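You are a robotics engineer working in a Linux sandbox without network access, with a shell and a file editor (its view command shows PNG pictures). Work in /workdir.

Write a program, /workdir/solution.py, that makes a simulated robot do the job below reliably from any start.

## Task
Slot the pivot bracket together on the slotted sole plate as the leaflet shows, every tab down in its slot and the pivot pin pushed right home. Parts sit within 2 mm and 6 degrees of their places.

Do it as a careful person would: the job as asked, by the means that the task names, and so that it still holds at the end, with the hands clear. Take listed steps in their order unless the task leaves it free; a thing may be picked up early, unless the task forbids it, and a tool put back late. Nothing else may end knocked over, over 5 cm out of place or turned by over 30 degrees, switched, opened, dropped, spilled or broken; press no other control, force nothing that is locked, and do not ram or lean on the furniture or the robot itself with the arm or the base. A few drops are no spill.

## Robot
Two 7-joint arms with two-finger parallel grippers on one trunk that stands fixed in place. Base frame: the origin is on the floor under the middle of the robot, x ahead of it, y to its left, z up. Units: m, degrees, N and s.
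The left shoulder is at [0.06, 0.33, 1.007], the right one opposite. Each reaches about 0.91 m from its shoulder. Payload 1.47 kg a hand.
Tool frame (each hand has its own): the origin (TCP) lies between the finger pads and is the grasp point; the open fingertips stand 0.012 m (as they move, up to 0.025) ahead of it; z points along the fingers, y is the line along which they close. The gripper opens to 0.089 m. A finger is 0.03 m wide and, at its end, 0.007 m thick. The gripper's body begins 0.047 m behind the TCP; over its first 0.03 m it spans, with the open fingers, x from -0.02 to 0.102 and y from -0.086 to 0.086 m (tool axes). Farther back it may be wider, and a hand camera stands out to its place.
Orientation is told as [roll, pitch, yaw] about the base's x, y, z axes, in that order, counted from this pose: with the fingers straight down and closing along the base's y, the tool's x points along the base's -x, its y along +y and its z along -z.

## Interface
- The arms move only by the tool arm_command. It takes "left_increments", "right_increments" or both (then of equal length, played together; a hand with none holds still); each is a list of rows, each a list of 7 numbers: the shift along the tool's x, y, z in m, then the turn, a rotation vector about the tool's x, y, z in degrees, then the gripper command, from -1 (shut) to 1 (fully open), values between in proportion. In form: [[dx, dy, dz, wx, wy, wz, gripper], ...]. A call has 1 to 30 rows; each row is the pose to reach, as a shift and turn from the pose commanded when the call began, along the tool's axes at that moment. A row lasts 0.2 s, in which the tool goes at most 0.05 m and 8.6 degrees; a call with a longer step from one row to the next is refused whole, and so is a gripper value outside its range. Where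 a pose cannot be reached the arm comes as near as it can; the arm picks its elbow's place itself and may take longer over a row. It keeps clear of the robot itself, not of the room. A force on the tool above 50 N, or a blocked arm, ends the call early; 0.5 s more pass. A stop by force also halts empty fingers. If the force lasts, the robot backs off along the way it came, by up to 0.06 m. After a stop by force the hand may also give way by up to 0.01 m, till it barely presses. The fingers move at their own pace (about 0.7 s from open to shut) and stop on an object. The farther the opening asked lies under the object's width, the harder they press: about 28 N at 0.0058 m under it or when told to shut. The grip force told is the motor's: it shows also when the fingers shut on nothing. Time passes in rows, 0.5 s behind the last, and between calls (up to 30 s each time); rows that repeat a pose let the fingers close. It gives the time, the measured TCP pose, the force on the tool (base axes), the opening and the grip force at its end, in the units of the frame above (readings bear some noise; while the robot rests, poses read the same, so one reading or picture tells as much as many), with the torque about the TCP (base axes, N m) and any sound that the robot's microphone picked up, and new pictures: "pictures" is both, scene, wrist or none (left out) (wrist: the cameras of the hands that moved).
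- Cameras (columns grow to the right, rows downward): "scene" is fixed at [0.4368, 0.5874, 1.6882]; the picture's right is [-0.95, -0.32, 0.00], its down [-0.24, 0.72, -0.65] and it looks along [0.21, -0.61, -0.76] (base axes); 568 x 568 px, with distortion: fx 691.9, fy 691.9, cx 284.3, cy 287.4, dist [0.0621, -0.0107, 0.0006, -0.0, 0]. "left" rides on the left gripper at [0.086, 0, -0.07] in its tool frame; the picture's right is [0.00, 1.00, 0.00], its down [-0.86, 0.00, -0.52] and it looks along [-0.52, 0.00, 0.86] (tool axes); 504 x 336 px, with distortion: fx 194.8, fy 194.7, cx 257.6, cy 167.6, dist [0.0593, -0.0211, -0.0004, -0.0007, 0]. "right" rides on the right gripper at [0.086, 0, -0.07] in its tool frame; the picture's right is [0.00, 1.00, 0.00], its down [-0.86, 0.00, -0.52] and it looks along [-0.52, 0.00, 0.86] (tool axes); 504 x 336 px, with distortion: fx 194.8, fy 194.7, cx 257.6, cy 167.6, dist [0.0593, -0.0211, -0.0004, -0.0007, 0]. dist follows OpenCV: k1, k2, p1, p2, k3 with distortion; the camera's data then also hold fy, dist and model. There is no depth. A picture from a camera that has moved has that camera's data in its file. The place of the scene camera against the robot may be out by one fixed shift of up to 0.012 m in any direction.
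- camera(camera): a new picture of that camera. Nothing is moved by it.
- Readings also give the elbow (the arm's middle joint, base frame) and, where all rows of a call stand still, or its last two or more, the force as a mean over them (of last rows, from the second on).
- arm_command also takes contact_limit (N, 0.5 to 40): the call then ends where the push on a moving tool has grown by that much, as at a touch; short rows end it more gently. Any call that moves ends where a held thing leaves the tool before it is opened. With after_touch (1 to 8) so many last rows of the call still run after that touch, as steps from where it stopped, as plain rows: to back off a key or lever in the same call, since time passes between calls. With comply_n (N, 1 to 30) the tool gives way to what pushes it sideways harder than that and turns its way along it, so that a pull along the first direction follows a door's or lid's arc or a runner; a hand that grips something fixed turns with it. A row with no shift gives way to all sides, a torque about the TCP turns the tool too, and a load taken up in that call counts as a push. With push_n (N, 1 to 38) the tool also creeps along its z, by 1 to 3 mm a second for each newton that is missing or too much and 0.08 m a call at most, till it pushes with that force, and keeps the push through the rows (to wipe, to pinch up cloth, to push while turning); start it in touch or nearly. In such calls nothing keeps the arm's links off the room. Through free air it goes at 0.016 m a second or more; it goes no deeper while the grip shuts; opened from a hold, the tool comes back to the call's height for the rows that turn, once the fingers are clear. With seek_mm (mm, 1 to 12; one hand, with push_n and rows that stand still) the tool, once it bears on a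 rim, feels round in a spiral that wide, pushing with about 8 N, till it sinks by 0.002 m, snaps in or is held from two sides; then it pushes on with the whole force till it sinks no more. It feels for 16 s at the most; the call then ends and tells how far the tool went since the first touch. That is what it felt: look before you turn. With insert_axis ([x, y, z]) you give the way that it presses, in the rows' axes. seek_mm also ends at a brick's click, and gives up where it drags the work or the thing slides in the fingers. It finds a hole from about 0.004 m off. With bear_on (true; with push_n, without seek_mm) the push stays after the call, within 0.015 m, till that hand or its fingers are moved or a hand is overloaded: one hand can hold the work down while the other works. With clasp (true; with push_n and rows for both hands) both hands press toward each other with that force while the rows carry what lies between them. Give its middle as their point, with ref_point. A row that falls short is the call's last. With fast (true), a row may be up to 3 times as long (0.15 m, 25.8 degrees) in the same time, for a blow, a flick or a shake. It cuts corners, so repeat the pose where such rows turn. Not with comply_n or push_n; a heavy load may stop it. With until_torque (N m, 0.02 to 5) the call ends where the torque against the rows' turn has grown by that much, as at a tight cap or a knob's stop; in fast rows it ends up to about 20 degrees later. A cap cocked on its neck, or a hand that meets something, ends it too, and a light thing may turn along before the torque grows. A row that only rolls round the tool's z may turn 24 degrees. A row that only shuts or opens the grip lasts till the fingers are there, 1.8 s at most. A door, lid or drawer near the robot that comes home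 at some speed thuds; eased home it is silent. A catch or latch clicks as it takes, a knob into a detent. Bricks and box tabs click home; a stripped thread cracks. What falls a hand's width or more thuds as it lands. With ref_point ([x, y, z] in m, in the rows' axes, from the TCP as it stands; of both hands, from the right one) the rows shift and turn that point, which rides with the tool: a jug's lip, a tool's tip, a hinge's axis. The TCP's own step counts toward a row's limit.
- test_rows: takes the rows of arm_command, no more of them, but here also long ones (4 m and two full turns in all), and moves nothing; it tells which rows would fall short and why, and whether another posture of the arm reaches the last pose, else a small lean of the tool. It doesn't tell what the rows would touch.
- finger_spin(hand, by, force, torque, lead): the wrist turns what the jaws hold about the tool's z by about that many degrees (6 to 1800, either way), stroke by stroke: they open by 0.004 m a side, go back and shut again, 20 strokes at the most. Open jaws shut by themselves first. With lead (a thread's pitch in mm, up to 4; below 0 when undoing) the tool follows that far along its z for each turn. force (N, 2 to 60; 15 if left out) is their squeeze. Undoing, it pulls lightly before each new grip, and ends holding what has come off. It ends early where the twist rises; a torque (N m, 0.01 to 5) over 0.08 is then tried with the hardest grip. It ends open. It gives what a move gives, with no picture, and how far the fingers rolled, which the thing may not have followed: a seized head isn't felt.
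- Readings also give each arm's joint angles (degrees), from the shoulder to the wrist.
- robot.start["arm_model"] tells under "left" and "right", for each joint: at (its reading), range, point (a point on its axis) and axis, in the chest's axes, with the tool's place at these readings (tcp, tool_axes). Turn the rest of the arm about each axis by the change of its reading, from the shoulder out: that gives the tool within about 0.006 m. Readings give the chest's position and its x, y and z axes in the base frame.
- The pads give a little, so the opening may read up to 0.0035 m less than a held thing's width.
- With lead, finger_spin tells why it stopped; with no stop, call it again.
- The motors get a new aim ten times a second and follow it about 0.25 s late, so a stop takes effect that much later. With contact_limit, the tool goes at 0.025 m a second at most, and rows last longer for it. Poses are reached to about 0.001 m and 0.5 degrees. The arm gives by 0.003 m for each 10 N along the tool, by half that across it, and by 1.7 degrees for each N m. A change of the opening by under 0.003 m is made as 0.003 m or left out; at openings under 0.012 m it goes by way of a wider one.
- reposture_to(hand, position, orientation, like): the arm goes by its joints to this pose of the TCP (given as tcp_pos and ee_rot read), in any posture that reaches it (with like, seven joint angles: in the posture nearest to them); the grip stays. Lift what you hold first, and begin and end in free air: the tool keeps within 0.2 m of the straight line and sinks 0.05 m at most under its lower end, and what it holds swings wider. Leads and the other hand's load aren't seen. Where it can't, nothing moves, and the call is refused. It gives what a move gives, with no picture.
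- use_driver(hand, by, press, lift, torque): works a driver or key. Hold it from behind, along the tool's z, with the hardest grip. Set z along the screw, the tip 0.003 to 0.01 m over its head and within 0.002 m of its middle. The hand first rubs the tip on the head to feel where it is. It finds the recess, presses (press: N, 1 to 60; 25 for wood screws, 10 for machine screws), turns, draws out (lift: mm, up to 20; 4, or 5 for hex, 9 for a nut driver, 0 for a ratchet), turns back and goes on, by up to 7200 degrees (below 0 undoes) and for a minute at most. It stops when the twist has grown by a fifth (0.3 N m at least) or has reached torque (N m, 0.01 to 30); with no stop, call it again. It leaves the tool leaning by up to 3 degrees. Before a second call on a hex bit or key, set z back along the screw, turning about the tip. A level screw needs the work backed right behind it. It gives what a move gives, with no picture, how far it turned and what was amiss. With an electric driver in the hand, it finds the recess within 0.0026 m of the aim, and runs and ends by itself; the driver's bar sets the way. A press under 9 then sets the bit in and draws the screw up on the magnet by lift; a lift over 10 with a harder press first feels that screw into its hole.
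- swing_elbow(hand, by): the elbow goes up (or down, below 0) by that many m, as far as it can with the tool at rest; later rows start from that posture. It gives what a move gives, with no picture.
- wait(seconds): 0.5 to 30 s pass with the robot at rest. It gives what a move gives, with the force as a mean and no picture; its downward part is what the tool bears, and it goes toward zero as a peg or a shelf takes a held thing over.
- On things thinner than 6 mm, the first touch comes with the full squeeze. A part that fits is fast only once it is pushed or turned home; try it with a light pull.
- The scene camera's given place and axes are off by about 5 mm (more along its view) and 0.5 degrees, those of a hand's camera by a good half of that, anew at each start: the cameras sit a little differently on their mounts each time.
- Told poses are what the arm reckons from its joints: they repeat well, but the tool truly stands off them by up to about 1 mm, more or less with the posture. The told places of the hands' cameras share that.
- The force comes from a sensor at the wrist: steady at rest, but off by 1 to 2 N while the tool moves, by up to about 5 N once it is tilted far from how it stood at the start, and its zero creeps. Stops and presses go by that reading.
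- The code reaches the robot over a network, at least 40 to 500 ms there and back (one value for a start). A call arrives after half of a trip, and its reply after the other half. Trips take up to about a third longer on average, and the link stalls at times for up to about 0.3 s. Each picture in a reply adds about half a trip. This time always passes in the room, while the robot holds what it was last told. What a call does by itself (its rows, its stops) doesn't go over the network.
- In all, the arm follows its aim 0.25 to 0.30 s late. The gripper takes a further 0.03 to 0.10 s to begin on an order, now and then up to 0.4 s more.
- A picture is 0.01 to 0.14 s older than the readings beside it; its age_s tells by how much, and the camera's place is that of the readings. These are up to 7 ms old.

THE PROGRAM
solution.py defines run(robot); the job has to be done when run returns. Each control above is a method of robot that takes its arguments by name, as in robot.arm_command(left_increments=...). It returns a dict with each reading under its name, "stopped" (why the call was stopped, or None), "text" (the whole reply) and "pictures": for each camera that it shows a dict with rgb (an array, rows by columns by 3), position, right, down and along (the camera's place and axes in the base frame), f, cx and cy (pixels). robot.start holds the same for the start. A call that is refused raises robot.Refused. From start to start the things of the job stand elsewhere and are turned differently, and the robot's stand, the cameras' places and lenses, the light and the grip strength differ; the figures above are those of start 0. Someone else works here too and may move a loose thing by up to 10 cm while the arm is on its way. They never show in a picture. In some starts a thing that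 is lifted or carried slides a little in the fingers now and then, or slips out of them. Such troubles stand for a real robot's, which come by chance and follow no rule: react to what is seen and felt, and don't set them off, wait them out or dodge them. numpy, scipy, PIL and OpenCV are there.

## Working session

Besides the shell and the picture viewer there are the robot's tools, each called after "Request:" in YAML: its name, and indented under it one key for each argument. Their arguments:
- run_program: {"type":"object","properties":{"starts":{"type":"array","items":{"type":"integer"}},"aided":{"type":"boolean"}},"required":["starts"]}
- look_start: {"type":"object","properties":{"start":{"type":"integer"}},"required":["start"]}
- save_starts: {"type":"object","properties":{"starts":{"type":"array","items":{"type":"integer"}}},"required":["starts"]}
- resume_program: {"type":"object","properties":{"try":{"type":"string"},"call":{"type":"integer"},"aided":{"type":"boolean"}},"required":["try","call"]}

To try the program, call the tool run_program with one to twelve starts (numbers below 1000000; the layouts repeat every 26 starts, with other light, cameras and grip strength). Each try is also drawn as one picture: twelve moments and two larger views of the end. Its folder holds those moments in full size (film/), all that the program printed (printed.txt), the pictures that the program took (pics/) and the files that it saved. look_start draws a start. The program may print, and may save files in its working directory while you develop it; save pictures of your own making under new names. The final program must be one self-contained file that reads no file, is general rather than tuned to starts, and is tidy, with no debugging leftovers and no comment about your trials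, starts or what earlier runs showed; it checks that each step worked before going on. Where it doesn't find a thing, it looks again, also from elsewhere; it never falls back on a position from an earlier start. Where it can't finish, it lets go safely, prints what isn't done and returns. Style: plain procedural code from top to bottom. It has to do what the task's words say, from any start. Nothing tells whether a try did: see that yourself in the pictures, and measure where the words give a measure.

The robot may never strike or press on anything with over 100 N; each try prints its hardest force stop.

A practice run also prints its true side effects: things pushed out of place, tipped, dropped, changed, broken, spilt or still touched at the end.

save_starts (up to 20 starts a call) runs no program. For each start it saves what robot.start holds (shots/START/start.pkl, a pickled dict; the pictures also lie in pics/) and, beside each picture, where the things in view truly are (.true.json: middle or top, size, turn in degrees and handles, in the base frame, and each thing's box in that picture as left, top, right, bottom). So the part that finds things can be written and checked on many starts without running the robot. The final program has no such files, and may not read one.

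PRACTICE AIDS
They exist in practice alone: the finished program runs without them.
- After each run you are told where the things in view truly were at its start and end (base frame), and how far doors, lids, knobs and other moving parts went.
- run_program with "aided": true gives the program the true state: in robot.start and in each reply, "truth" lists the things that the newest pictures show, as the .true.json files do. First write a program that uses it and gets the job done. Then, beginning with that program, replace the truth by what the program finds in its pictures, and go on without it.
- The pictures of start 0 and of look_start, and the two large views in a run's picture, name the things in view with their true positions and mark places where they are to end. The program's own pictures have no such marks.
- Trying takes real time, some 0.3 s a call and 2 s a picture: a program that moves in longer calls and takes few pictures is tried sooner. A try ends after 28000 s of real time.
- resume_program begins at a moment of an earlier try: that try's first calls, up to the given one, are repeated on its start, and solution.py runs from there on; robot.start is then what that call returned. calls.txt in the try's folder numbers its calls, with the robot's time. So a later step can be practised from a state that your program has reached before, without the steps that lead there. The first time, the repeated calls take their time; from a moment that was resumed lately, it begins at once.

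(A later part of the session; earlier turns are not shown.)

Request:
run_program:
  starts: [116,117,118,119,122,125,130,131]
  aided: true

```text
start 116: the program ran to its end; ended at 955 s after 543 calls; force stops 0; side effects: none; picture: runs/037_start116/film.png
truly, at the start (base frame, m): slotted sole plate middle [0.706, -0.028, 0.743], turned -107.0 degrees; long rib middle [0.71, 0.195, 0.771], turned -90.0 degrees; sloped cross rib middle [0.61, 0.195, 0.769], turned -90.0 degrees; round-topped cheek plate middle [0.765, -0.247, 0.799], turned -90.0 degrees; long rib middle [0.76, 0.195, 0.771], turned -90.0 degrees; sloped cross rib middle [0.66, 0.195, 0.769], turned -90.0 degrees; round-topped cheek plate middle [0.765, -0.333, 0.799], turned -90.0 degrees; narrow deck plate middle [0.67, -0.29, 0.765], turned -90.0 degrees; threaded weld boss middle [0.851, 0.026, 0.75], turned -90.0 degrees; threaded weld boss middle [0.567, 0.225, 0.75], turned 13.0 degrees; threaded weld boss middle [0.546, 0.044, 0.75], turned 4.0 degrees; threaded weld boss middle [0.616, -0.183, 0.75], turned 82.0 degrees; pivot pin middle [0.584, -0.29, 0.764], turned 0.0 degrees; orange star knob middle [0.57, 0.585, 0.754], turned 0.0 degrees; blue stop pin middle [0.587, 0.516, 0.768], turned -90.0 degrees; red spacer block middle [0.575, 0.684, 0.75], turned -90.0 degrees
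truly, at the end (base frame, m): slotted sole plate middle [0.63, -0.028, 0.743], turned -107.0 degrees; long rib middle [0.608, -0.021, 0.766], turned -107.0 degrees; sloped cross rib middle [0.612, -0.085, 0.763], turned -17.0 degrees; round-topped cheek plate middle [0.701, -0.16, 0.766], turned -134.0 degrees; long rib middle [0.651, -0.034, 0.766], turned -107.0 degrees; sloped cross rib middle [0.647, 0.03, 0.763], turned -17.0 degrees; round-topped cheek plate middle [0.623, -0.047, 0.795], turned -17.0 degrees; narrow deck plate middle [0.629, -0.028, 0.789], turned -107.0 degrees; threaded weld boss middle [0.706, 0.045, 0.751], turned -47.0 degrees; threaded weld boss middle [0.607, 0.075, 0.751], turned -48.0 degrees; threaded weld boss middle [0.552, -0.1, 0.751], turned 14.0 degrees; threaded weld boss middle [0.652, -0.131, 0.751], turned 73.0 degrees; pivot pin middle [0.584, -0.29, 0.764], turned 0.0 degrees; blue stop pin middle [0.643, 0.404, 0.768], turned -90.0 degrees; short frame tube middle [0.76, 0.401, 0.752], turned 0.0 degrees
TROUBLE 155.2 the boss is not where it was
  boss seen [ 0.536 -0.166  0.743] 0 0.83 460
TROUBLE 395.7 a part slipped out of the fingers
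  part seen long rib [0.69 0.14] 6 4763 [0.75, 0.75, 0.75, 0.75, 0.75, 0.75, 0.75, 0.74] (1447, array([0.71 , 0.182, 0.769]), 1)
TROUBLE 726.8 forced drop of cheek
  part seen cheek [ 0.73 -0.13] 6 3023 [0.82, 0.82, 0.82, 0.82, 0.82, 0.82, 0.82, 0.82] (1120, array([ 0.699, -0.163,  0.765]), 90)
  part seen cheek [ 0.76 -0.33] 6 3259 [0.78, 0.78, 0.78, 0.78, 0.78, 0.78, 0.78, 0.78] (977, array([ 0.764, -0.334,  0.801]), 0)
  part seen cheek [ 0.7  -0.16] 6 3769 [0.78, 0.78, 0.78, 0.78, 0.78, 0.78, 0.78, 0.78] (1068, array([ 0.699, -0.163,  0.765]), 90)
Not seated: cheek, pin

start 117: the program ran to its end; ended at 422 s after 234 calls; force stops 0; side effects: none; picture: runs/037_start117/film.png
truly, at the start (base frame, m): slotted sole plate middle [0.7, -0.047, 0.743], turned -86.0 degrees; long rib middle [0.71, 0.195, 0.771], turned -90.0 degrees; sloped cross rib middle [0.61, 0.195, 0.769], turned -90.0 degrees; round-topped cheek plate middle [0.765, -0.247, 0.799], turned -90.0 degrees; long rib middle [0.76, 0.195, 0.771], turned -90.0 degrees; sloped cross rib middle [0.66, 0.195, 0.769], turned -90.0 degrees; round-topped cheek plate middle [0.765, -0.333, 0.799], turned -90.0 degrees; narrow deck plate middle [0.67, -0.29, 0.765], turned -90.0 degrees; threaded weld boss middle [0.588, -0.024, 0.75], turned 139.0 degrees; threaded weld boss middle [0.804, 0.117, 0.75], turned 143.0 degrees; threaded weld boss middle [0.572, -0.163, 0.75], turned -124.0 degrees; threaded weld boss middle [0.562, 0.082, 0.75], turned 78.0 degrees; pivot pin middle [0.584, -0.29, 0.764], turned 0.0 degrees; orange star knob middle [0.57, 0.585, 0.754], turned 0.0 degrees; blue stop pin middle [0.587, 0.516, 0.768], turned -90.0 degrees; red spacer block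 middle [0.575, 0.684, 0.75], turned -90.0 degrees
truly, at the end (base frame, m): slotted sole plate middle [0.643, -0.021, 0.743], turned -106.0 degrees; long rib middle [0.622, -0.015, 0.766], turned -106.0 degrees; sloped cross rib middle [0.61, 0.195, 0.769], turned -90.0 degrees; round-topped cheek plate middle [0.765, -0.247, 0.799], turned -90.0 degrees; long rib middle [0.76, 0.195, 0.771], turned -90.0 degrees; sloped cross rib middle [0.66, 0.195, 0.769], turned -90.0 degrees; round-topped cheek plate middle [0.765, -0.333, 0.799], turned -90.0 degrees; narrow deck plate middle [0.67, -0.29, 0.765], turned -90.0 degrees; threaded weld boss middle [0.619, 0.082, 0.751], turned 105.0 degrees; threaded weld boss middle [0.719, 0.052, 0.751], turned 160.0 degrees; threaded weld boss middle [0.667, -0.124, 0.751], turned -123.0 degrees; threaded weld boss middle [0.567, -0.095, 0.751], turned 62.0 degrees; pivot pin middle [0.584, -0.29, 0.764], turned 0.0 degrees; blue stop pin middle [0.587, 0.404, 0.768], turned -90.0 degrees; blue stop pin middle [0.587, 0.46, 0.768], turned -90.0 degrees; blue stop pin middle [0.643, 0.404, 0.768], turned -90.0 degrees
TROUBLE 385.7 a move was cut short (out of reach)
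TROUBLE 388.0 a move was cut short (out of reach)
TROUBLE 390.2 a move was cut short (out of reach)
TROUBLE 392.4 a move was cut short (out of reach)
TROUBLE 394.6 a move was cut short (out of reach)
TROUBLE 396.9 a move was cut short (out of reach)
TROUBLE 399.1 a move was cut short (out of reach)
TROUBLE 401.3 a move was cut short (out of reach)
TROUBLE 403.6 a move was cut short (out of reach)
TROUBLE 405.8 a move was cut short (out of reach)
TROUBLE 408.1 a move was cut short (out of reach)
Not seated: long rib, long rib, cross rib, cross rib, deck, cheek, cheek, pin

start 118: the program ran to its end; ended at 1070 s after 659 calls; force stops 0; side effects: none; picture: runs/037_start118/film.png
truly, at the start (base frame, m): slotted sole plate middle [0.741, -0.087, 0.743], turned -150.0 degrees; long rib middle [0.71, 0.145, 0.771], turned -90.0 degrees; sloped cross rib middle [0.61, 0.145, 0.769], turned -90.0 degrees; round-topped cheek plate middle [0.765, -0.297, 0.799], turned -90.0 degrees; long rib middle [0.76, 0.145, 0.771], turned -90.0 degrees; sloped cross rib middle [0.66, 0.145, 0.769], turned -90.0 degrees; round-topped cheek plate middle [0.765, -0.383, 0.799], turned -90.0 degrees; narrow deck plate middle [0.67, -0.34, 0.765], turned -90.0 degrees; threaded weld boss middle [0.547, 0.135, 0.75], turned 37.0 degrees; threaded weld boss middle [0.548, -0.043, 0.75], turned 159.0 degrees; threaded weld boss middle [0.586, -0.235, 0.75], turned -95.0 degrees; threaded weld boss middle [0.578, -0.192, 0.75], turned 85.0 degrees; pivot pin middle [0.584, -0.34, 0.764], turned 0.0 degrees; blue stop pin middle [0.587, 0.466, 0.768], turned -90.0 degrees; orange star knob middle [0.57, 0.535, 0.754], turned 0.0 degrees; blue stop pin middle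 [0.587, 0.41, 0.768], turned -90.0 degrees
truly, at the end (base frame, m): slotted sole plate middle [0.665, -0.058, 0.743], turned -169.0 degrees; long rib middle [0.669, -0.08, 0.766], turned 11.0 degrees; sloped cross rib middle [0.606, -0.07, 0.763], turned -79.0 degrees; round-topped cheek plate middle [0.646, -0.062, 0.795], turned -79.0 degrees; long rib middle [0.661, -0.036, 0.766], turned 11.0 degrees; sloped cross rib middle [0.724, -0.047, 0.763], turned -79.0 degrees; round-topped cheek plate middle [0.685, -0.054, 0.795], turned 101.0 degrees; narrow deck plate middle [0.665, -0.058, 0.789], turned 11.0 degrees; threaded weld boss middle [0.564, -0.025, 0.751], turned 17.0 degrees; threaded weld boss middle [0.745, 0.011, 0.751], turned -152.0 degrees; threaded weld boss middle [0.765, -0.092, 0.751], turned -129.0 degrees; threaded weld boss middle [0.584, -0.127, 0.751], turned 79.0 degrees; pivot pin middle [0.665, -0.058, 0.821], turned 101.0 degrees; blue stop pin middle [0.587, 0.354, 0.768], turned -90.0 degrees; blue stop pin middle [0.643, 0.354, 0.768], turned -90.0 degrees; short frame tube middle [0.76, 0.351, 0.752], turned 0.0 degrees
TROUBLE 341.9 forced drop of long rib
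  part seen long rib [0.72 0.03] 6 4474 [0.81, 0.8, 0.8, 0.8, 0.8, 0.8, 0.8, 0.8] (1702, array([ 0.701, -0.003,  0.749]), 90)
  part seen cross rib [0.66 0.15] 6 3937 [0.76, 0.76, 0.76, 0.76, 0.76, 0.76, 0.76, 0.76] (934, array([0.66 , 0.145, 0.769]), 1)
TROUBLE 859.5 forced drop of pin
  part seen pin [ 0.61 -0.17] 6 3918 [0.69, 0.69, 0.69, 0.68, 0.68, 0.68, 0.68, 0.68] (810, array([ 0.659, -0.225,  0.751]), 155)
  part seen pin [ 0.66 -0.22] 8 8353 [0.71, 0.7, 0.7, 0.7, 0.7, 0.7, 0.7, 0.7] (1063, array([ 0.661, -0.225,  0.752]), 162)
The bracket is together.

start 119: the program ran to its end; ended at 991 s after 493 calls; force stops 0; side effects: none; picture: runs/037_start119/film.png
truly, at the start (base frame, m): slotted sole plate middle [0.686, -0.065, 0.743], turned -106.0 degrees; long rib middle [0.71, 0.195, 0.771], turned -90.0 degrees; sloped cross rib middle [0.61, 0.195, 0.769], turned -90.0 degrees; round-topped cheek plate middle [0.765, -0.247, 0.799], turned -90.0 degrees; long rib middle [0.76, 0.195, 0.771], turned -90.0 degrees; sloped cross rib middle [0.66, 0.195, 0.769], turned -90.0 degrees; round-topped cheek plate middle [0.765, -0.333, 0.799], turned -90.0 degrees; narrow deck plate middle [0.67, -0.29, 0.765], turned -90.0 degrees; threaded weld boss middle [0.826, -0.152, 0.75], turned 133.0 degrees; threaded weld boss middle [0.547, 0.027, 0.75], turned 161.0 degrees; threaded weld boss middle [0.528, -0.216, 0.75], turned -32.0 degrees; threaded weld boss middle [0.644, -0.412, 0.75], turned -44.0 degrees; pivot pin middle [0.584, -0.29, 0.764], turned 0.0 degrees; blue stop pin middle [0.587, 0.516, 0.768], turned -90.0 degrees; blue stop pin middle [0.587, 0.46, 0.768], turned -90.0 degrees; orange star knob middle [0.57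, 0.585, 0.754], turned 0.0 degrees
truly, at the end (base frame, m): slotted sole plate middle [0.625, -0.043, 0.743], turned -108.0 degrees; long rib middle [0.603, -0.036, 0.766], turned -108.0 degrees; sloped cross rib middle [0.61, 0.195, 0.769], turned -90.0 degrees; round-topped cheek plate middle [0.765, -0.247, 0.799], turned -90.0 degrees; long rib middle [0.646, -0.05, 0.766], turned -108.0 degrees; sloped cross rib middle [0.679, 0.086, 0.742], turned -13.0 degrees; round-topped cheek plate middle [0.765, -0.333, 0.799], turned -90.0 degrees; narrow deck plate middle [0.67, -0.29, 0.765], turned -90.0 degrees; threaded weld boss middle [0.702, 0.029, 0.751], turned 125.0 degrees; threaded weld boss middle [0.603, 0.061, 0.751], turned -78.0 degrees; threaded weld boss middle [0.633, -0.264, 0.752], turned -59.0 degrees; threaded weld boss middle [0.534, -0.493, 0.75], turned -161.0 degrees; pivot pin middle [0.584, -0.29, 0.764], turned 0.0 degrees; blue stop pin middle [0.643, 0.404, 0.768], turned -90.0 degrees; short frame tube middle [0.76, 0.401, 0.752], turned 0.0 degrees; short frame tube middle [0.76, 0.463, 0.752], turned 0.0 degrees
TROUBLE 239.4 the boss is not where it was
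  boss seen [ 0.558 -0.388  0.745] 2 0.82 466
TROUBLE 511.2 forced drop of cross rib
  part seen cross rib [0.67 0.04] 6 5205 [0.75, 0.75, 0.75, 0.75, 0.75, 0.75, 0.75, 0.75] (1357, array([0.679, 0.087, 0.743]), 88)
  boss seen [ 0.534 -0.493  0.741] 3 0.72 312
  boss seen [0.587 0.09  0.752] 91 0.74 512
  boss seen [ 0.53  -0.475  0.748] 41 0.36 488
  boss seen [ 0.638 -0.262  0.753] 91 0.8 316
  boss seen [ 0.534 -0.495  0.755] 172 0.78 235
  boss seen [ 0.638 -0.261  0.753] 90 0.81 318
Not seated: boss, boss, cross rib, cross rib, deck, cheek, cheek, pin

start 122: the program ran to its end; ended at 1670 s after 753 calls; force stops 0; side effects: ram boss on the floor; ram boss on the floor; picture: runs/037_start122/film.png
truly, at the start (base frame, m): slotted sole plate middle [0.7, -0.016, 0.743], turned -91.0 degrees; long rib middle [0.71, 0.195, 0.771], turned -90.0 degrees; sloped cross rib middle [0.61, 0.195, 0.769], turned -90.0 degrees; round-topped cheek plate middle [0.765, -0.247, 0.799], turned -90.0 degrees; long rib middle [0.76, 0.195, 0.771], turned -90.0 degrees; sloped cross rib middle [0.66, 0.195, 0.769], turned -90.0 degrees; round-topped cheek plate middle [0.765, -0.333, 0.799], turned -90.0 degrees; narrow deck plate middle [0.67, -0.29, 0.765], turned -90.0 degrees; threaded weld boss middle [0.558, 0.162, 0.75], turned -43.0 degrees; threaded weld boss middle [0.583, -0.07, 0.75], turned 179.0 degrees; threaded weld boss middle [0.815, -0.166, 0.75], turned 11.0 degrees; pivot pin middle [0.584, -0.29, 0.764], turned 0.0 degrees
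truly, at the end (base frame, m): slotted sole plate middle [0.646, -0.015, 0.743], turned -90.0 degrees; long rib middle [0.624, -0.015, 0.766], turned -90.0 degrees; sloped cross rib middle [0.61, 0.195, 0.769], turned -90.0 degrees; round-topped cheek plate middle [0.765, -0.247, 0.799], turned -90.0 degrees; long rib middle [0.76, 0.195, 0.771], turned -90.0 degrees; sloped cross rib middle [0.66, 0.195, 0.769], turned -90.0 degrees; round-topped cheek plate middle [0.765, -0.333, 0.799], turned -90.0 degrees; narrow deck plate middle [0.67, -0.29, 0.765], turned -90.0 degrees; threaded weld boss middle [0.594, 0.077, 0.756], turned -105.0 degrees; threaded weld boss middle [0.594, -0.107, 0.751], turned 97.0 degrees; pivot pin middle [0.584, -0.29, 0.764], turned 0.0 degrees; short frame tube middle [0.76, 0.401, 0.752], turned 0.0 degrees
TROUBLE 303.3 a part slipped out of the fingers
  boss seen [0.754 0.    0.744] 0 0.74 463
  boss seen [0.642 0.04  0.762] 173 0.7 360
  boss seen [ 0.652 -0.109  0.762] 177 0.67 465
  boss seen [ 0.652 -0.11   0.76 ] 179 0.74 196
  boss seen [0.641 0.041 0.747] 5 0.73 189
  boss seen [ 0.652 -0.109  0.747] 1 0.72 259
  boss seen [ 0.556 -0.158  0.754] 173 0.47 466
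TROUBLE 1063.5 the boss is not where it was
  boss seen [ 0.563 -0.155  0.752] 92 0.65 526
  boss seen [ 0.556 -0.159  0.752] 91 0.67 516
TROUBLE 1468.2 the boss is not where it was
Not seated: boss, boss, long rib, cross rib, cross rib, deck, cheek, cheek, pin

start 125: the program ran to its end; ended at 1255 s after 696 calls; force stops 2, the hardest at 50 N; side effects: none; picture: runs/037_start125/film.png
truly, at the start (base frame, m): slotted sole plate middle [0.654, -0.064, 0.743], turned 10.0 degrees; long rib middle [0.71, 0.195, 0.771], turned -90.0 degrees; sloped cross rib middle [0.61, 0.195, 0.769], turned -90.0 degrees; round-topped cheek plate middle [0.765, -0.247, 0.799], turned -90.0 degrees; long rib middle [0.76, 0.195, 0.771], turned -90.0 degrees; sloped cross rib middle [0.66, 0.195, 0.769], turned -90.0 degrees; round-topped cheek plate middle [0.765, -0.333, 0.799], turned -90.0 degrees; narrow deck plate middle [0.67, -0.29, 0.765], turned -90.0 degrees; threaded weld boss middle [0.839, -0.216, 0.75], turned 10.0 degrees; threaded weld boss middle [0.697, 0.083, 0.75], turned -176.0 degrees; threaded weld boss middle [0.832, -0.074, 0.75], turned 35.0 degrees; threaded weld boss middle [0.604, 0.077, 0.75], turned -3.0 degrees; pivot pin middle [0.584, -0.29, 0.764], turned 0.0 degrees
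truly, at the end (base frame, m): slotted sole plate middle [0.637, -0.036, 0.743], turned 10.0 degrees; long rib middle [0.675, 0.015, 0.748], turned -38.0 degrees; sloped cross rib middle [0.61, 0.195, 0.769], turned -90.0 degrees; round-topped cheek plate middle [0.765, -0.247, 0.799], turned -90.0 degrees; long rib middle [0.76, 0.195, 0.771], turned -90.0 degrees; sloped cross rib middle [0.66, 0.195, 0.769], turned -90.0 degrees; round-topped cheek plate middle [0.765, -0.333, 0.799], turned -90.0 degrees; narrow deck plate middle [0.67, -0.29, 0.765], turned -90.0 degrees; threaded weld boss middle [0.737, -0.071, 0.751], turned 34.0 degrees; threaded weld boss middle [0.537, 0.0, 0.751], turned 119.0 degrees; threaded weld boss middle [0.719, 0.032, 0.751], turned 11.0 degrees; threaded weld boss middle [0.555, -0.103, 0.751], turned 21.0 degrees; pivot pin middle [0.584, -0.29, 0.764], turned 0.0 degrees; short frame tube middle [0.76, 0.401, 0.752], turned 0.0 degrees
TROUBLE 285.9 forced drop of long rib
  part seen long rib [0.68 0.01] 6 4809 [0.78, 0.78, 0.78, 0.78, 0.78, 0.78, 0.78, 0.78] (1647, array([0.682, 0.017, 0.749]), 90)
TROUBLE 383.9 a move was cut short (the elbow would meet the wall)
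  part seen long rib [0.68 0.02] 6 5031 [0.79, 0.79, 0.79, 0.79, 0.79, 0.79, 0.79, 0.79] (1708, array([0.682, 0.017, 0.749]), 90)
TROUBLE 506.8 a part slipped out of the fingers
  part seen long rib [0.68 0.02] 6 5207 [0.8, 0.79, 0.79, 0.79, 0.79, 0.79, 0.79, 0.79] (1719, array([0.681, 0.017, 0.749]), 89)
TROUBLE 603.1 a move was cut short (the elbow would meet the wall)
TROUBLE 629.3 the long rib could not be put in (stopped in row 1 (right hand): the force on the tool passed its limit at 50 N (the readings are from after the stop))
TROUBLE 655.9 the long rib could not be put in (stopped in row 1 (right hand): the force on the tool passed its limit at 50 N (the readings are from after the stop))
  part seen long rib [0.68 0.02] 6 5161 [0.8, 0.8, 0.79, 0.79, 0.79, 0.79, 0.79, 0.79] (1711, array([0.681, 0.016, 0.749]), 90)
TROUBLE 784.2 a move was cut short (the elbow would meet the wall)
  part seen long rib [0.68 0.02] 6 4922 [0.81, 0.81, 0.81, 0.8, 0.8, 0.8, 0.8, 0.8] (1681, array([0.681, 0.016, 0.749]), 90)
TROUBLE 907.4 a move was cut short (the elbow would meet the wall)
  part seen long rib [0.68 0.02] 6 4973 [0.79, 0.79, 0.79, 0.79, 0.79, 0.79, 0.79, 0.79] (1712, array([0.68 , 0.016, 0.749]), 90)
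TROUBLE 1024.6 the fingers missed the long rib
  part seen long rib [0.68 0.02] 6 4898 [0.81, 0.81, 0.8, 0.8, 0.8, 0.8, 0.8, 0.8] (1692, array([0.684, 0.02 , 0.749]), 89)
TROUBLE 1120.4 a move was cut short (the elbow would meet the wall)
  part seen long rib [0.68 0.02] 6 3627 [0.83, 0.82, 0.82, 0.82, 0.82, 0.82, 0.82, 0.82] (1699, array([0.684, 0.021, 0.749]), 90)
TROUBLE 1246.0 a move was cut short (the elbow would meet the wall)
Not seated: long rib, long rib, cross rib, cross rib, deck, cheek, cheek, pin

start 130: the program ran to its end; ended at 2243 s after 1235 calls; force stops 0; side effects: none; picture: runs/037_start130/film.png
truly, at the start (base frame, m): slotted sole plate middle [0.733, -0.075, 0.743], turned -100.0 degrees; long rib middle [0.71, 0.195, 0.771], turned -90.0 degrees; sloped cross rib middle [0.61, 0.195, 0.769], turned -90.0 degrees; round-topped cheek plate middle [0.765, -0.247, 0.799], turned -90.0 degrees; long rib middle [0.76, 0.195, 0.771], turned -90.0 degrees; sloped cross rib middle [0.66, 0.195, 0.769], turned -90.0 degrees; round-topped cheek plate middle [0.765, -0.333, 0.799], turned -90.0 degrees; narrow deck plate middle [0.67, -0.29, 0.765], turned -90.0 degrees; threaded weld boss middle [0.586, 0.064, 0.75], turned 154.0 degrees; threaded weld boss middle [0.612, -0.049, 0.75], turned 84.0 degrees; threaded weld boss middle [0.555, -0.119, 0.75], turned -117.0 degrees; threaded weld boss middle [0.557, -0.165, 0.75], turned 4.0 degrees; pivot pin middle [0.584, -0.29, 0.764], turned 0.0 degrees; blue stop pin middle [0.587, 0.404, 0.768], turned -90.0 degrees; blue stop pin middle [0.643, 0.404, 0.768], turned -90.0 degrees
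truly, at the end (base frame, m): slotted sole plate middle [0.677, -0.023, 0.743], turned -99.0 degrees; long rib middle [0.699, -0.027, 0.766], turned -100.0 degrees; sloped cross rib middle [0.61, 0.195, 0.769], turned -90.0 degrees; round-topped cheek plate middle [0.765, -0.247, 0.799], turned -90.0 degrees; long rib middle [0.655, -0.019, 0.766], turned -99.0 degrees; sloped cross rib middle [0.667, -0.082, 0.763], turned -9.0 degrees; round-topped cheek plate middle [0.765, -0.333, 0.799], turned -90.0 degrees; narrow deck plate middle [0.67, -0.29, 0.765], turned -90.0 degrees; threaded weld boss middle [0.713, -0.122, 0.756], turned -119.0 degrees; threaded weld boss middle [0.64, 0.076, 0.751], turned -86.0 degrees; threaded weld boss middle [0.61, -0.106, 0.751], turned 51.0 degrees; threaded weld boss middle [0.676, -0.206, 0.752], turned -102.0 degrees; pivot pin middle [0.584, -0.29, 0.764], turned 0.0 degrees; short frame tube middle [0.76, 0.401, 0.752], turned 0.0 degrees
TROUBLE 402.3 forced drop of cross rib
  part seen cross rib [0.68 0.14] 6 7342 [0.7, 0.7, 0.7, 0.7, 0.7, 0.7, 0.7, 0.7] (1481, array([0.683, 0.109, 0.759]), 93)
  boss seen [ 0.799 -0.05   0.752] 87 0.71 479
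  boss seen [ 0.551 -0.088  0.751] 84 0.66 495
  boss seen [ 0.68  -0.211  0.753] 87 0.6 307
  boss seen [ 0.695 -0.109  0.757] 169 0.51 387
  part seen long rib [ 0.7  -0.02] 6 5304 [0.67, 0.66, 0.66, 0.66, 0.59, 0.58, 0.58, 0.58] (1679, array([ 0.695, -0.023,  0.766]), 12)
  boss seen [ 0.631 -0.172  0.752] 91 0.55 508
  boss seen [ 0.632 -0.194  0.752] 93 0.56 510
  boss seen [ 0.638 -0.181  0.752] 89 0.69 502
  boss seen [ 0.694 -0.106  0.76 ] 97 0.5 404
  boss seen [ 0.555 -0.088  0.752] 92 0.67 479
TROUBLE 1242.9 the boss is not where it was
  boss seen [ 0.715 -0.184  0.744] 2 0.76 457
  boss seen [ 0.709 -0.077  0.762] 176 0.65 439
  boss seen [0.577 0.02  0.752] 89 0.69 488
  boss seen [0.577 0.016 0.752] 88 0.72 498
  boss seen [ 0.708 -0.077  0.748] 6 0.61 458
  boss seen [ 0.699 -0.119  0.758] 89 0.67 464
  boss seen [ 0.675 -0.22   0.754] 97 0.57 201
  boss seen [ 0.637 -0.167  0.752] 92 0.72 505
Not seated: boss, cross rib, deck, cheek, cheek, pin

start 131: the program ran to its end; ended at 806 s after 455 calls; force stops 0; side effects: none; picture: runs/037_start131/film.png
truly, at the start (base frame, m): slotted sole plate middle [0.687, -0.093, 0.743], turned 93.0 degrees; long rib middle [0.71, 0.145, 0.771], turned -90.0 degrees; sloped cross rib middle [0.61, 0.145, 0.769], turned -90.0 degrees; round-topped cheek plate middle [0.765, -0.297, 0.799], turned -90.0 degrees; long rib middle [0.76, 0.145, 0.771], turned -90.0 degrees; sloped cross rib middle [0.66, 0.145, 0.769], turned -90.0 degrees; round-topped cheek plate middle [0.765, -0.383, 0.799], turned -90.0 degrees; narrow deck plate middle [0.67, -0.34, 0.765], turned -90.0 degrees; threaded weld boss middle [0.797, 0.06, 0.75], turned 103.0 degrees; threaded weld boss middle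 [0.58, -0.076, 0.75], turned 3.0 degrees; threaded weld boss middle [0.544, 0.038, 0.75], turned 19.0 degrees; threaded weld boss middle [0.832, -0.441, 0.75], turned 148.0 degrees; pivot pin middle [0.584, -0.34, 0.764], turned 0.0 degrees; blue stop pin middle [0.587, 0.354, 0.768], turned -90.0 degrees
truly, at the end (base frame, m): slotted sole plate middle [0.631, -0.094, 0.743], turned 94.0 degrees; long rib middle [0.608, -0.096, 0.766], turned -86.0 degrees; sloped cross rib middle [0.61, 0.145, 0.769], turned -90.0 degrees; round-topped cheek plate middle [0.765, -0.297, 0.799], turned -90.0 degrees; long rib middle [0.653, -0.093, 0.766], turned -86.0 degrees; sloped cross rib middle [0.635, -0.154, 0.763], turned 4.0 degrees; round-topped cheek plate middle [0.765, -0.383, 0.799], turned -90.0 degrees; narrow deck plate middle [0.67, -0.34, 0.765], turned -90.0 degrees; threaded weld boss middle [0.826, 0.042, 0.752], turned 6.0 degrees; threaded weld boss middle [0.585, -0.19, 0.751], turned -22.0 degrees; threaded weld boss middle [0.573, -0.006, 0.751], turned 5.0 degrees; threaded weld boss middle [0.689, -0.183, 0.751], turned -164.0 degrees; pivot pin middle [0.584, -0.34, 0.764], turned 0.0 degrees; blue stop pin middle [0.587, 0.354, 0.768], turned -90.0 degrees; blue stop pin middle [0.643, 0.354, 0.768], turned -90.0 degrees; blue stop pin middle [0.643, 0.41, 0.768], turned -90.0 degrees
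TROUBLE 216.7 the boss is not where it was
  boss seen [ 0.648 -0.23   0.745] 1 0.79 458
TROUBLE 507.1 forced drop of cross rib
  part seen cross rib [0.66 0.05] 6 4520 [0.71, 0.71, 0.71, 0.71, 0.71, 0.71, 0.71, 0.71] (1319, array([0.635, 0.027, 0.748]), 84)
  boss seen [0.826 0.036 0.752] 89 0.72 497
  boss seen [0.826 0.036 0.752] 89 0.69 455
Not seated: boss, cross rib, deck, cheek, cheek, pin
```

```bash
cd /workdir && grep -B22 -A3 -m1 "TROUBLE" runs/037_start117/log.txt | grep -v "feel" | cut -c1-210; echo; grep -B14 -A3 -m1 "LOST" runs/037_start122/log.txt | cut -c1-200; grep -n "heard" runs/037_start122/log.txt | head
```

```text
       362.9 l n1 [0.635 0.016 0.822] e[-0.7 -0.2  0.8] a0.4 F[0.2, 0.5, -2.8] T[-0.07, 0.02, 0.01] w4.8 q7 -68 el0.24 s0.583 q6 60 pred 59 0.21  
       364.5 l n3 [ 0.622 -0.015  0.822] e[ 0.6  0.6 -0.1] a0.5 F[0.2, 0.6, -2.6] T[-0.09, 0.04, 0.0] w4.8 q7 -67 el0.23 s0.587 q6 61 pred 60 0.20  
       365.7 l n2 [ 0.622 -0.015  0.804] e[ 0.2 -0.6  0.1] a0.2 F[0.1, 0.5, -2.5] T[-0.07, 0.01, 0.0] w4.8 q7 -67 el0.23 s0.586 q6 59 pred 58 0.20  
      look #36 left
   held fit long rib 0.83 150 [-0.89 -0.15 -0.18  0.15  0.04 -0.33]
   sole fit 0.63 421 [ 0.42 -0.09 -0.09  0.07  0.03 -0.02]
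       383.1 r n17 [0.5   0.008 0.846] e[-1.1 -1.9  0. ] a0.4 F[-0.2, 0.0, 0.3] T[0.01, 0.01, 0.02] w88.7 q7 129 el-0.26 s0.380 q6 53 pred 16 -0.21  
       384.1 r n1 [0.5   0.008 0.846] e[-0.7 -0.1 -0.2] a0.4 F[0.0, 0.0, 0.3] T[0.01, 0.04, 0.0] w88.7 q7 129 el-0.26 s0.380 q6 53 pred 16 -0.21  
      look #37 right
       385.7 r n3 [0.499 0.008 0.95 ] e[ -0.1   0.6 -61.8] a0.2 F[-0.2, 0.1, -0.1] T[0.0, -0.01, 0.01] w88.7 q7 123 el-0.27 s0.388 q6 52 pred 28 -0.25  
         >> right hand out of reach, approached as far as the arm can row 2 (row 2: the arm would meet the other arm; short by 0.027 m and 0.0 degrees)
TROUBLE 385.7 a move was cut short (out of reach)
       386.9 r n2 [0.499 0.008 0.888] e[ 0.1  0.1 -0.3] a0.0 F[-0.3, 0.0, -0.1] T[0.0, -0.02, 0.02] w88.7 q7 123 el-0.27 s0.381 q6 52 pred 21 -0.23  
       388.0 r n4 [0.499 0.008 0.933] e[  0.    0.2 -44.9] a0.0 F[-0.2, 0.0, -0.2] T[0.0, -0.02, 0.02] w88.7 q7 123 el-0.27 s0.385 q6 52 pred 26 -0.25  
         >> right hand out of reach, approached as far as the arm can row 1 (row 1: the arm would meet the other arm; short by 0.011 m and 0.0 degrees)

       279.1 l n3 [0.592 0.078 0.823] e[-0.4 -0.2 -0.1] a0.0 F[-0.4, -0.9, 0.2] T[0.11, -0.06, -0.01] w36.0 q7 -13 el0.28 s0.496 q6 43 pred 43 0.25  
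      look #28 left
   seat fit boss 0.77 67 [ 0.07 -0.04 -1.71 -0.61  1.35  0.  ] [np.float64(0.44), None]
   == boss right [ 0.814 -0.166  0.745] lean 20 w 0.024 cost 2.0 to [0.695 0.077 0.746]
       282.4 l n4 [0.591 0.078 0.95 ] e[-1.1 -0.3 -0.9] a0.4 F[-0.1, -0.7, -0.4] T[0.09, -0.02, -0.01] w36.0 q7 -15 el0.29 s0.525 q6 60 pred 60 0.27  
       289.1 r n17 [ 0.81  -0.167  0.827] e[-0.2  0.7 -0.2] a0.1 F[0.2, 0.2, 0.8] T[-0.02, 0.03, 0.0] w88.8 q7 -2 el-0.28 s0.612 q6 42 pred 42 -0.27  
      look #29 right
   part fit boss 0.71 82 [ 1.36  0.67  0.36  0.    0.   -0.  ]
       291.7 r n2 [ 0.809 -0.167  0.826] e[-0.8 -0.6 -1. ] a0.1 F[0.1, 0.0, 0.2] T[0.01, 0.01, 0.0] w36.4 q7 -2 el-0.28 s0.612 q6 41 pred 42 -0.27  
       293.1 r n1 [ 0.811 -0.166  0.812] e[ 0.4  0.5 -0.3] a0.2 F[0.0, 0.2, 0.1] T[-0.02, -0.01, 0.0] w36.4 q7 -2 el-0.28 s0.613 q6 41 pred 41 -0.27  
       295.4 r n1 [ 0.811 -0.166  0.777] e[-0.3 -0.3  0.4] a0.3 F[0.1, 0.1, 0.3] T[0.0, 0.0, 0.01] w36.4 q7 -2 el-0.28 s0.613 q6 36 pred 37 -0.27 {'contact_limit': 6} 
       297.0 r n2 [ 0.81  -0.167  0.777] e[0. 0. 0.] a0.0 F[0.2, 0.1, 0.5] T[-0.01, 0.02, 0.01] w24.0 q7 -2 el-0.28 s0.612 q6 36 pred 37 -0.27  
   carry heights [0, 6] goal 3 via [0.731 0.049]
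       299.5 r n3 [ 0.81  -0.167  0.793] e[ 0.1 -0.2 -0.7] a0.0 F[0.4, 0.1, -0.3] T[0.0, 0.03, 0.0] w24.0 q7 -2 el-0.28 s0.612 q6 38 pred 38 -0.27  
      LOST 303.3 stopped in row 15 (right hand): the held thing left the tool; the commanded pose is now the measured one None [('boss', array([0.737, 0.047, 0.762]))]
TROUBLE 303.3 a part slipped out of the fingers
       304.9 r n3 [0.733 0.044 0.839] e[-0.4 -0.8 -0.4] a0.1 F[0.2, 0.1, 0.4] T[-0.01, 0.02, 0.0] w0.0 q7 4 el-0.20 s0.614 q6 43 pred 43 -0.20  
       306.7 r n4 [0.732 0.044 0.95 ] e[-0.3  1.2 -1.1] a0.1 F[0.2, 0.1, 0.0] T[0.01, 0.01, 0.01] w0.0 q7 3 el-0.21 s0.630 q6 58 pred 58 -0.20  
291:         >> heard thud
293:         >> heard thud, thud, thud
```

```bash
cd /workdir && grep -v "^      " runs/037_start122/log.txt | grep -v "by joints" | awk '/TROUBLE 303/{f=1} f' | cut -c1-150 | head -70
```

```text
TROUBLE 303.3 a part slipped out of the fingers
   still boss 0.76 373 [-0.28  0.06 -0.64  0.05 -0.08  0.  ]
   still boss 0.73 398 [-0.48  0.4  -0.73  0.09  0.34  0.36]
  boss seen [0.754 0.    0.744] 0 0.74 463
   == boss right [0.754 0.    0.745] lean 20 w 0.024 cost 1.4 to [0.695 0.076 0.746]
   part fit boss 0.77 82 [ 0.72  0.75  0.01  0.   -0.   -0.  ]
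   carry heights [0, 6] goal 3 via [0.726 0.029]
   held fit boss 0.67 49 [ 1.17  0.19  0.86  0.01 -2.81  0.  ]
   sole fit 0.8 119 [-0.64 -0.69  0.16  0.01 -0.03 -0.07]
   in boss right 0 [ 0.32  0.47  1.11 -0.09 -0.1   0.32]
   seat fit boss 0.77 84 [ 0.36  0.48  1.19 -1.35  0.72 -0.  ] [None, np.float64(0.83), None]
   == boss right [ 0.818 -0.329  0.745] lean 10 w 0.024 cost 4.2 to [ 0.695 -0.109  0.746]
   part fit boss 0.81 80 [ 0.75  0.1   0.13  0.    0.   -0.  ]
   carry heights [24, 6] goal 3 via [ 0.781 -0.103]
   held fit boss 0.71 45 [-0.27  1.07 -0.22 -0.    1.02 -0.  ]
   sole fit 0.66 378 [ 0.26  0.05 -0.16  0.01  0.01 -0.04]
   in boss right 0 [-0.29  0.57  0.9   0.2   0.1   0.42]
   seat fit boss 0.77 81 [ 0.26  0.07  0.14 -0.06  0.46 -0.  ] [np.float64(0.6), np.float64(0.48), np.float64(0.86), None]
   == long rib left [0.71  0.195 0.751] lean 0 w 0.005 cost 1.2 to [ 0.622 -0.016  0.746]
   part fit long rib 0.8 223 [-0.72 -0.41 -0.52  0.    0.   -0.11]
   carry heights [7, 19] goal -11 via [0.719 0.155]
   held fit long rib 0.88 133 [-0.47 -0.72 -0.18  0.2  -0.03 -0.12]
   sole fit 0.79 391 [0.69 0.34 0.78 0.04 0.1  0.1 ]
   in long rib left 0 [-0.35  1.75 -0.2   0.1   0.5   0.09]
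   seat fit long rib 0.83 295 [-1.02  1.35  0.5  -0.75 -0.29  0.35] [None, np.float64(0.0), np.float64(0.0), np.float64(0.0)]
   still boss 0.19 405 [ 0.37 -0.46  0.21 -0.58 -0.21 -0.  ]
   still boss 0.16 417 [ 0.14 -0.81  1.64 -0.15  0.5  -0.  ]
   still boss 0.14 391 [-0.72 -0.18  0.83  0.15  0.26 -0.  ]
   still boss 0.17 417 [ 0.78  0.    0.83 -0.34  0.51 -0.  ]
   still long rib 0.69 1689 [ 0.25 -0.65  0.17  0.23 -0.01 -0.08]
  boss seen [0.642 0.04  0.762] 173 0.7 360
  boss seen [ 0.652 -0.109  0.762] 177 0.67 465
  boss seen [ 0.652 -0.11   0.76 ] 179 0.74 196
  boss seen [0.641 0.041 0.747] 5 0.73 189
  boss seen [ 0.652 -0.109  0.747] 1 0.72 259
   == boss right [ 0.651 -0.109  0.761] lean 30 w 0.024 cost 2.3 to [ 0.557 -0.156  0.757]
   part fit boss 0.68 75 [ 0.26  0.    0.15 -0.   -0.   -0.  ]
   carry heights [14, 0] goal -1 via [ 0.62  -0.148]
  boss seen [ 0.556 -0.158  0.754] 173 0.47 466
   == boss right [ 0.557 -0.159  0.755] lean 30 w 0.024 cost 2.3 to [ 0.565 -0.17   0.757]
   part fit boss 0.34 72 [-0.31 -4.22 -0.32  0.   -0.    0.  ]
TROUBLE 1063.5 the boss is not where it was
   still long rib 0.67 1668 [ 0.13 -0.71  0.19  0.14  0.01 -0.03]
  boss seen [ 0.563 -0.155  0.752] 92 0.65 526
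   == boss right [ 0.563 -0.155  0.752] lean 0 w 0.024 cost 0.1 to [ 0.556 -0.159  0.752]
   part fit boss 0.62 72 [ 0.19 -0.99 -0.07 -0.   -0.   -1.58]
   carry heights [0, 0] goal 0 via [ 0.553 -0.153]
  boss seen [ 0.556 -0.159  0.752] 91 0.67 516
   == boss right [ 0.556 -0.159  0.752] lean 35 w 0.024 cost 6.1 to [ 0.57  -0.175  0.745]
   part fit boss 0.71 75 [-0.21  0.49 -0.34  0.   -0.   -2.79]
   carry heights [-7, -2] goal -6 via [ 0.549 -0.146]
   == boss left [0.642 0.04  0.745] lean 0 w 0.024 cost 1.9 to [0.55  0.125 0.745]
   part fit boss 0.96 19 [ 0.01 -0.75  0.06  0.    0.    0.  ]
   carry heights [30, 6] goal 0 via [0.671 0.087]
   == boss left [0.55  0.125 0.745] lean 5 w 0.024 cost 0.5 to [0.595 0.077 0.746]
   part fit boss 0.73 80 [ 2.74 -0.48 -0.33 -0.    0.   -0.  ]
   carry heights [0, 6] goal 3 via [0.568 0.106]
   held fit boss 0.63 44 [ 1.77 -0.42  2.47 -0.    0.62 -0.  ]
   sole fit 0.76 373 [ 0.36  0.65  0.1  -0.16 -0.17 -0.05]
   sole fit 0.64 354 [-1.08 -0.41 -0.64  0.12 -0.05 -0.2 ]
  hold boss 1 0.7 47 [ 4.92 -0.31  9.75 -0.01  7.35  0.  ]
   sole fit 0.61 383 [-0.85 -0.03 -0.09  0.1  -0.05  0.01]
  hold boss 1 0.6 60 [ -6.24   0.04 -15.63  -0.     0.78   0.  ]
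   held fit boss 0.66 47 [ 0.03  0.05 -0.88 -0.   -4.59 -0.  ]
   sole fit 0.73 348 [ 0.14  0.33 -0.08 -0.09 -0.13  0.07]
   in boss left 1 [ 0.18 -0.04  1.35  0.18 -0.07  0.02]
   seat fit boss 0.77 82 [ 0.15 -0.22  0.27  0.27  1.01  0.  ] [np.float64(0.64)]
   == boss right [ 0.57  -0.175  0.745] lean 5 w 0.024 cost 0.5 to [ 0.593 -0.106  0.746]
   part fit boss 0.84 78 [ 1.08  0.66  0.04 -0.    0.   -0.  ]
   carry heights [0, 6] goal 3 via [ 0.579 -0.147]
```

```bash
cd /workdir; ls; wc -l src/*.py; cat build.sh
```

```text
build.sh
cont.py
dev.py
drop.py
e1.py
e2.py
e3.py
ed.py
mkres.py
pics
q.py
q2.py
res.py
runs
s0.py
s1.py
shots
snip.py
solution.py
src
src_v24
src_v35
start0
t1.py
t10.py
t11.py
t12.py
t2.py
t3.py
t4.py
t5.py
t6.py
t7.py
t8.py
t9.py
v
xlib.py
    90 src/a_geom.py
   147 src/b_shapes.py
   321 src/c_see.py
   408 src/d_move.py
   219 src/e_find.py
   144 src/e_search.py
   233 src/f_plan.py
   241 src/g_handle.py
   114 src/h_plate.py
   141 src/y_main.py
    55 src/z_debug.py
  2113 total
cd /workdir
if [ "$1" = final ]; then cat src/[a-y]_*.py | grep -v '# DBG$' > solution.py; else cat src/[a-z]_*.py > solution.py; fi
[ -n "$2" ] && cat "$2" >> solution.py
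python3 -m pyflakes solution.py 2>/dev/null; python3 -c "import solution"
```

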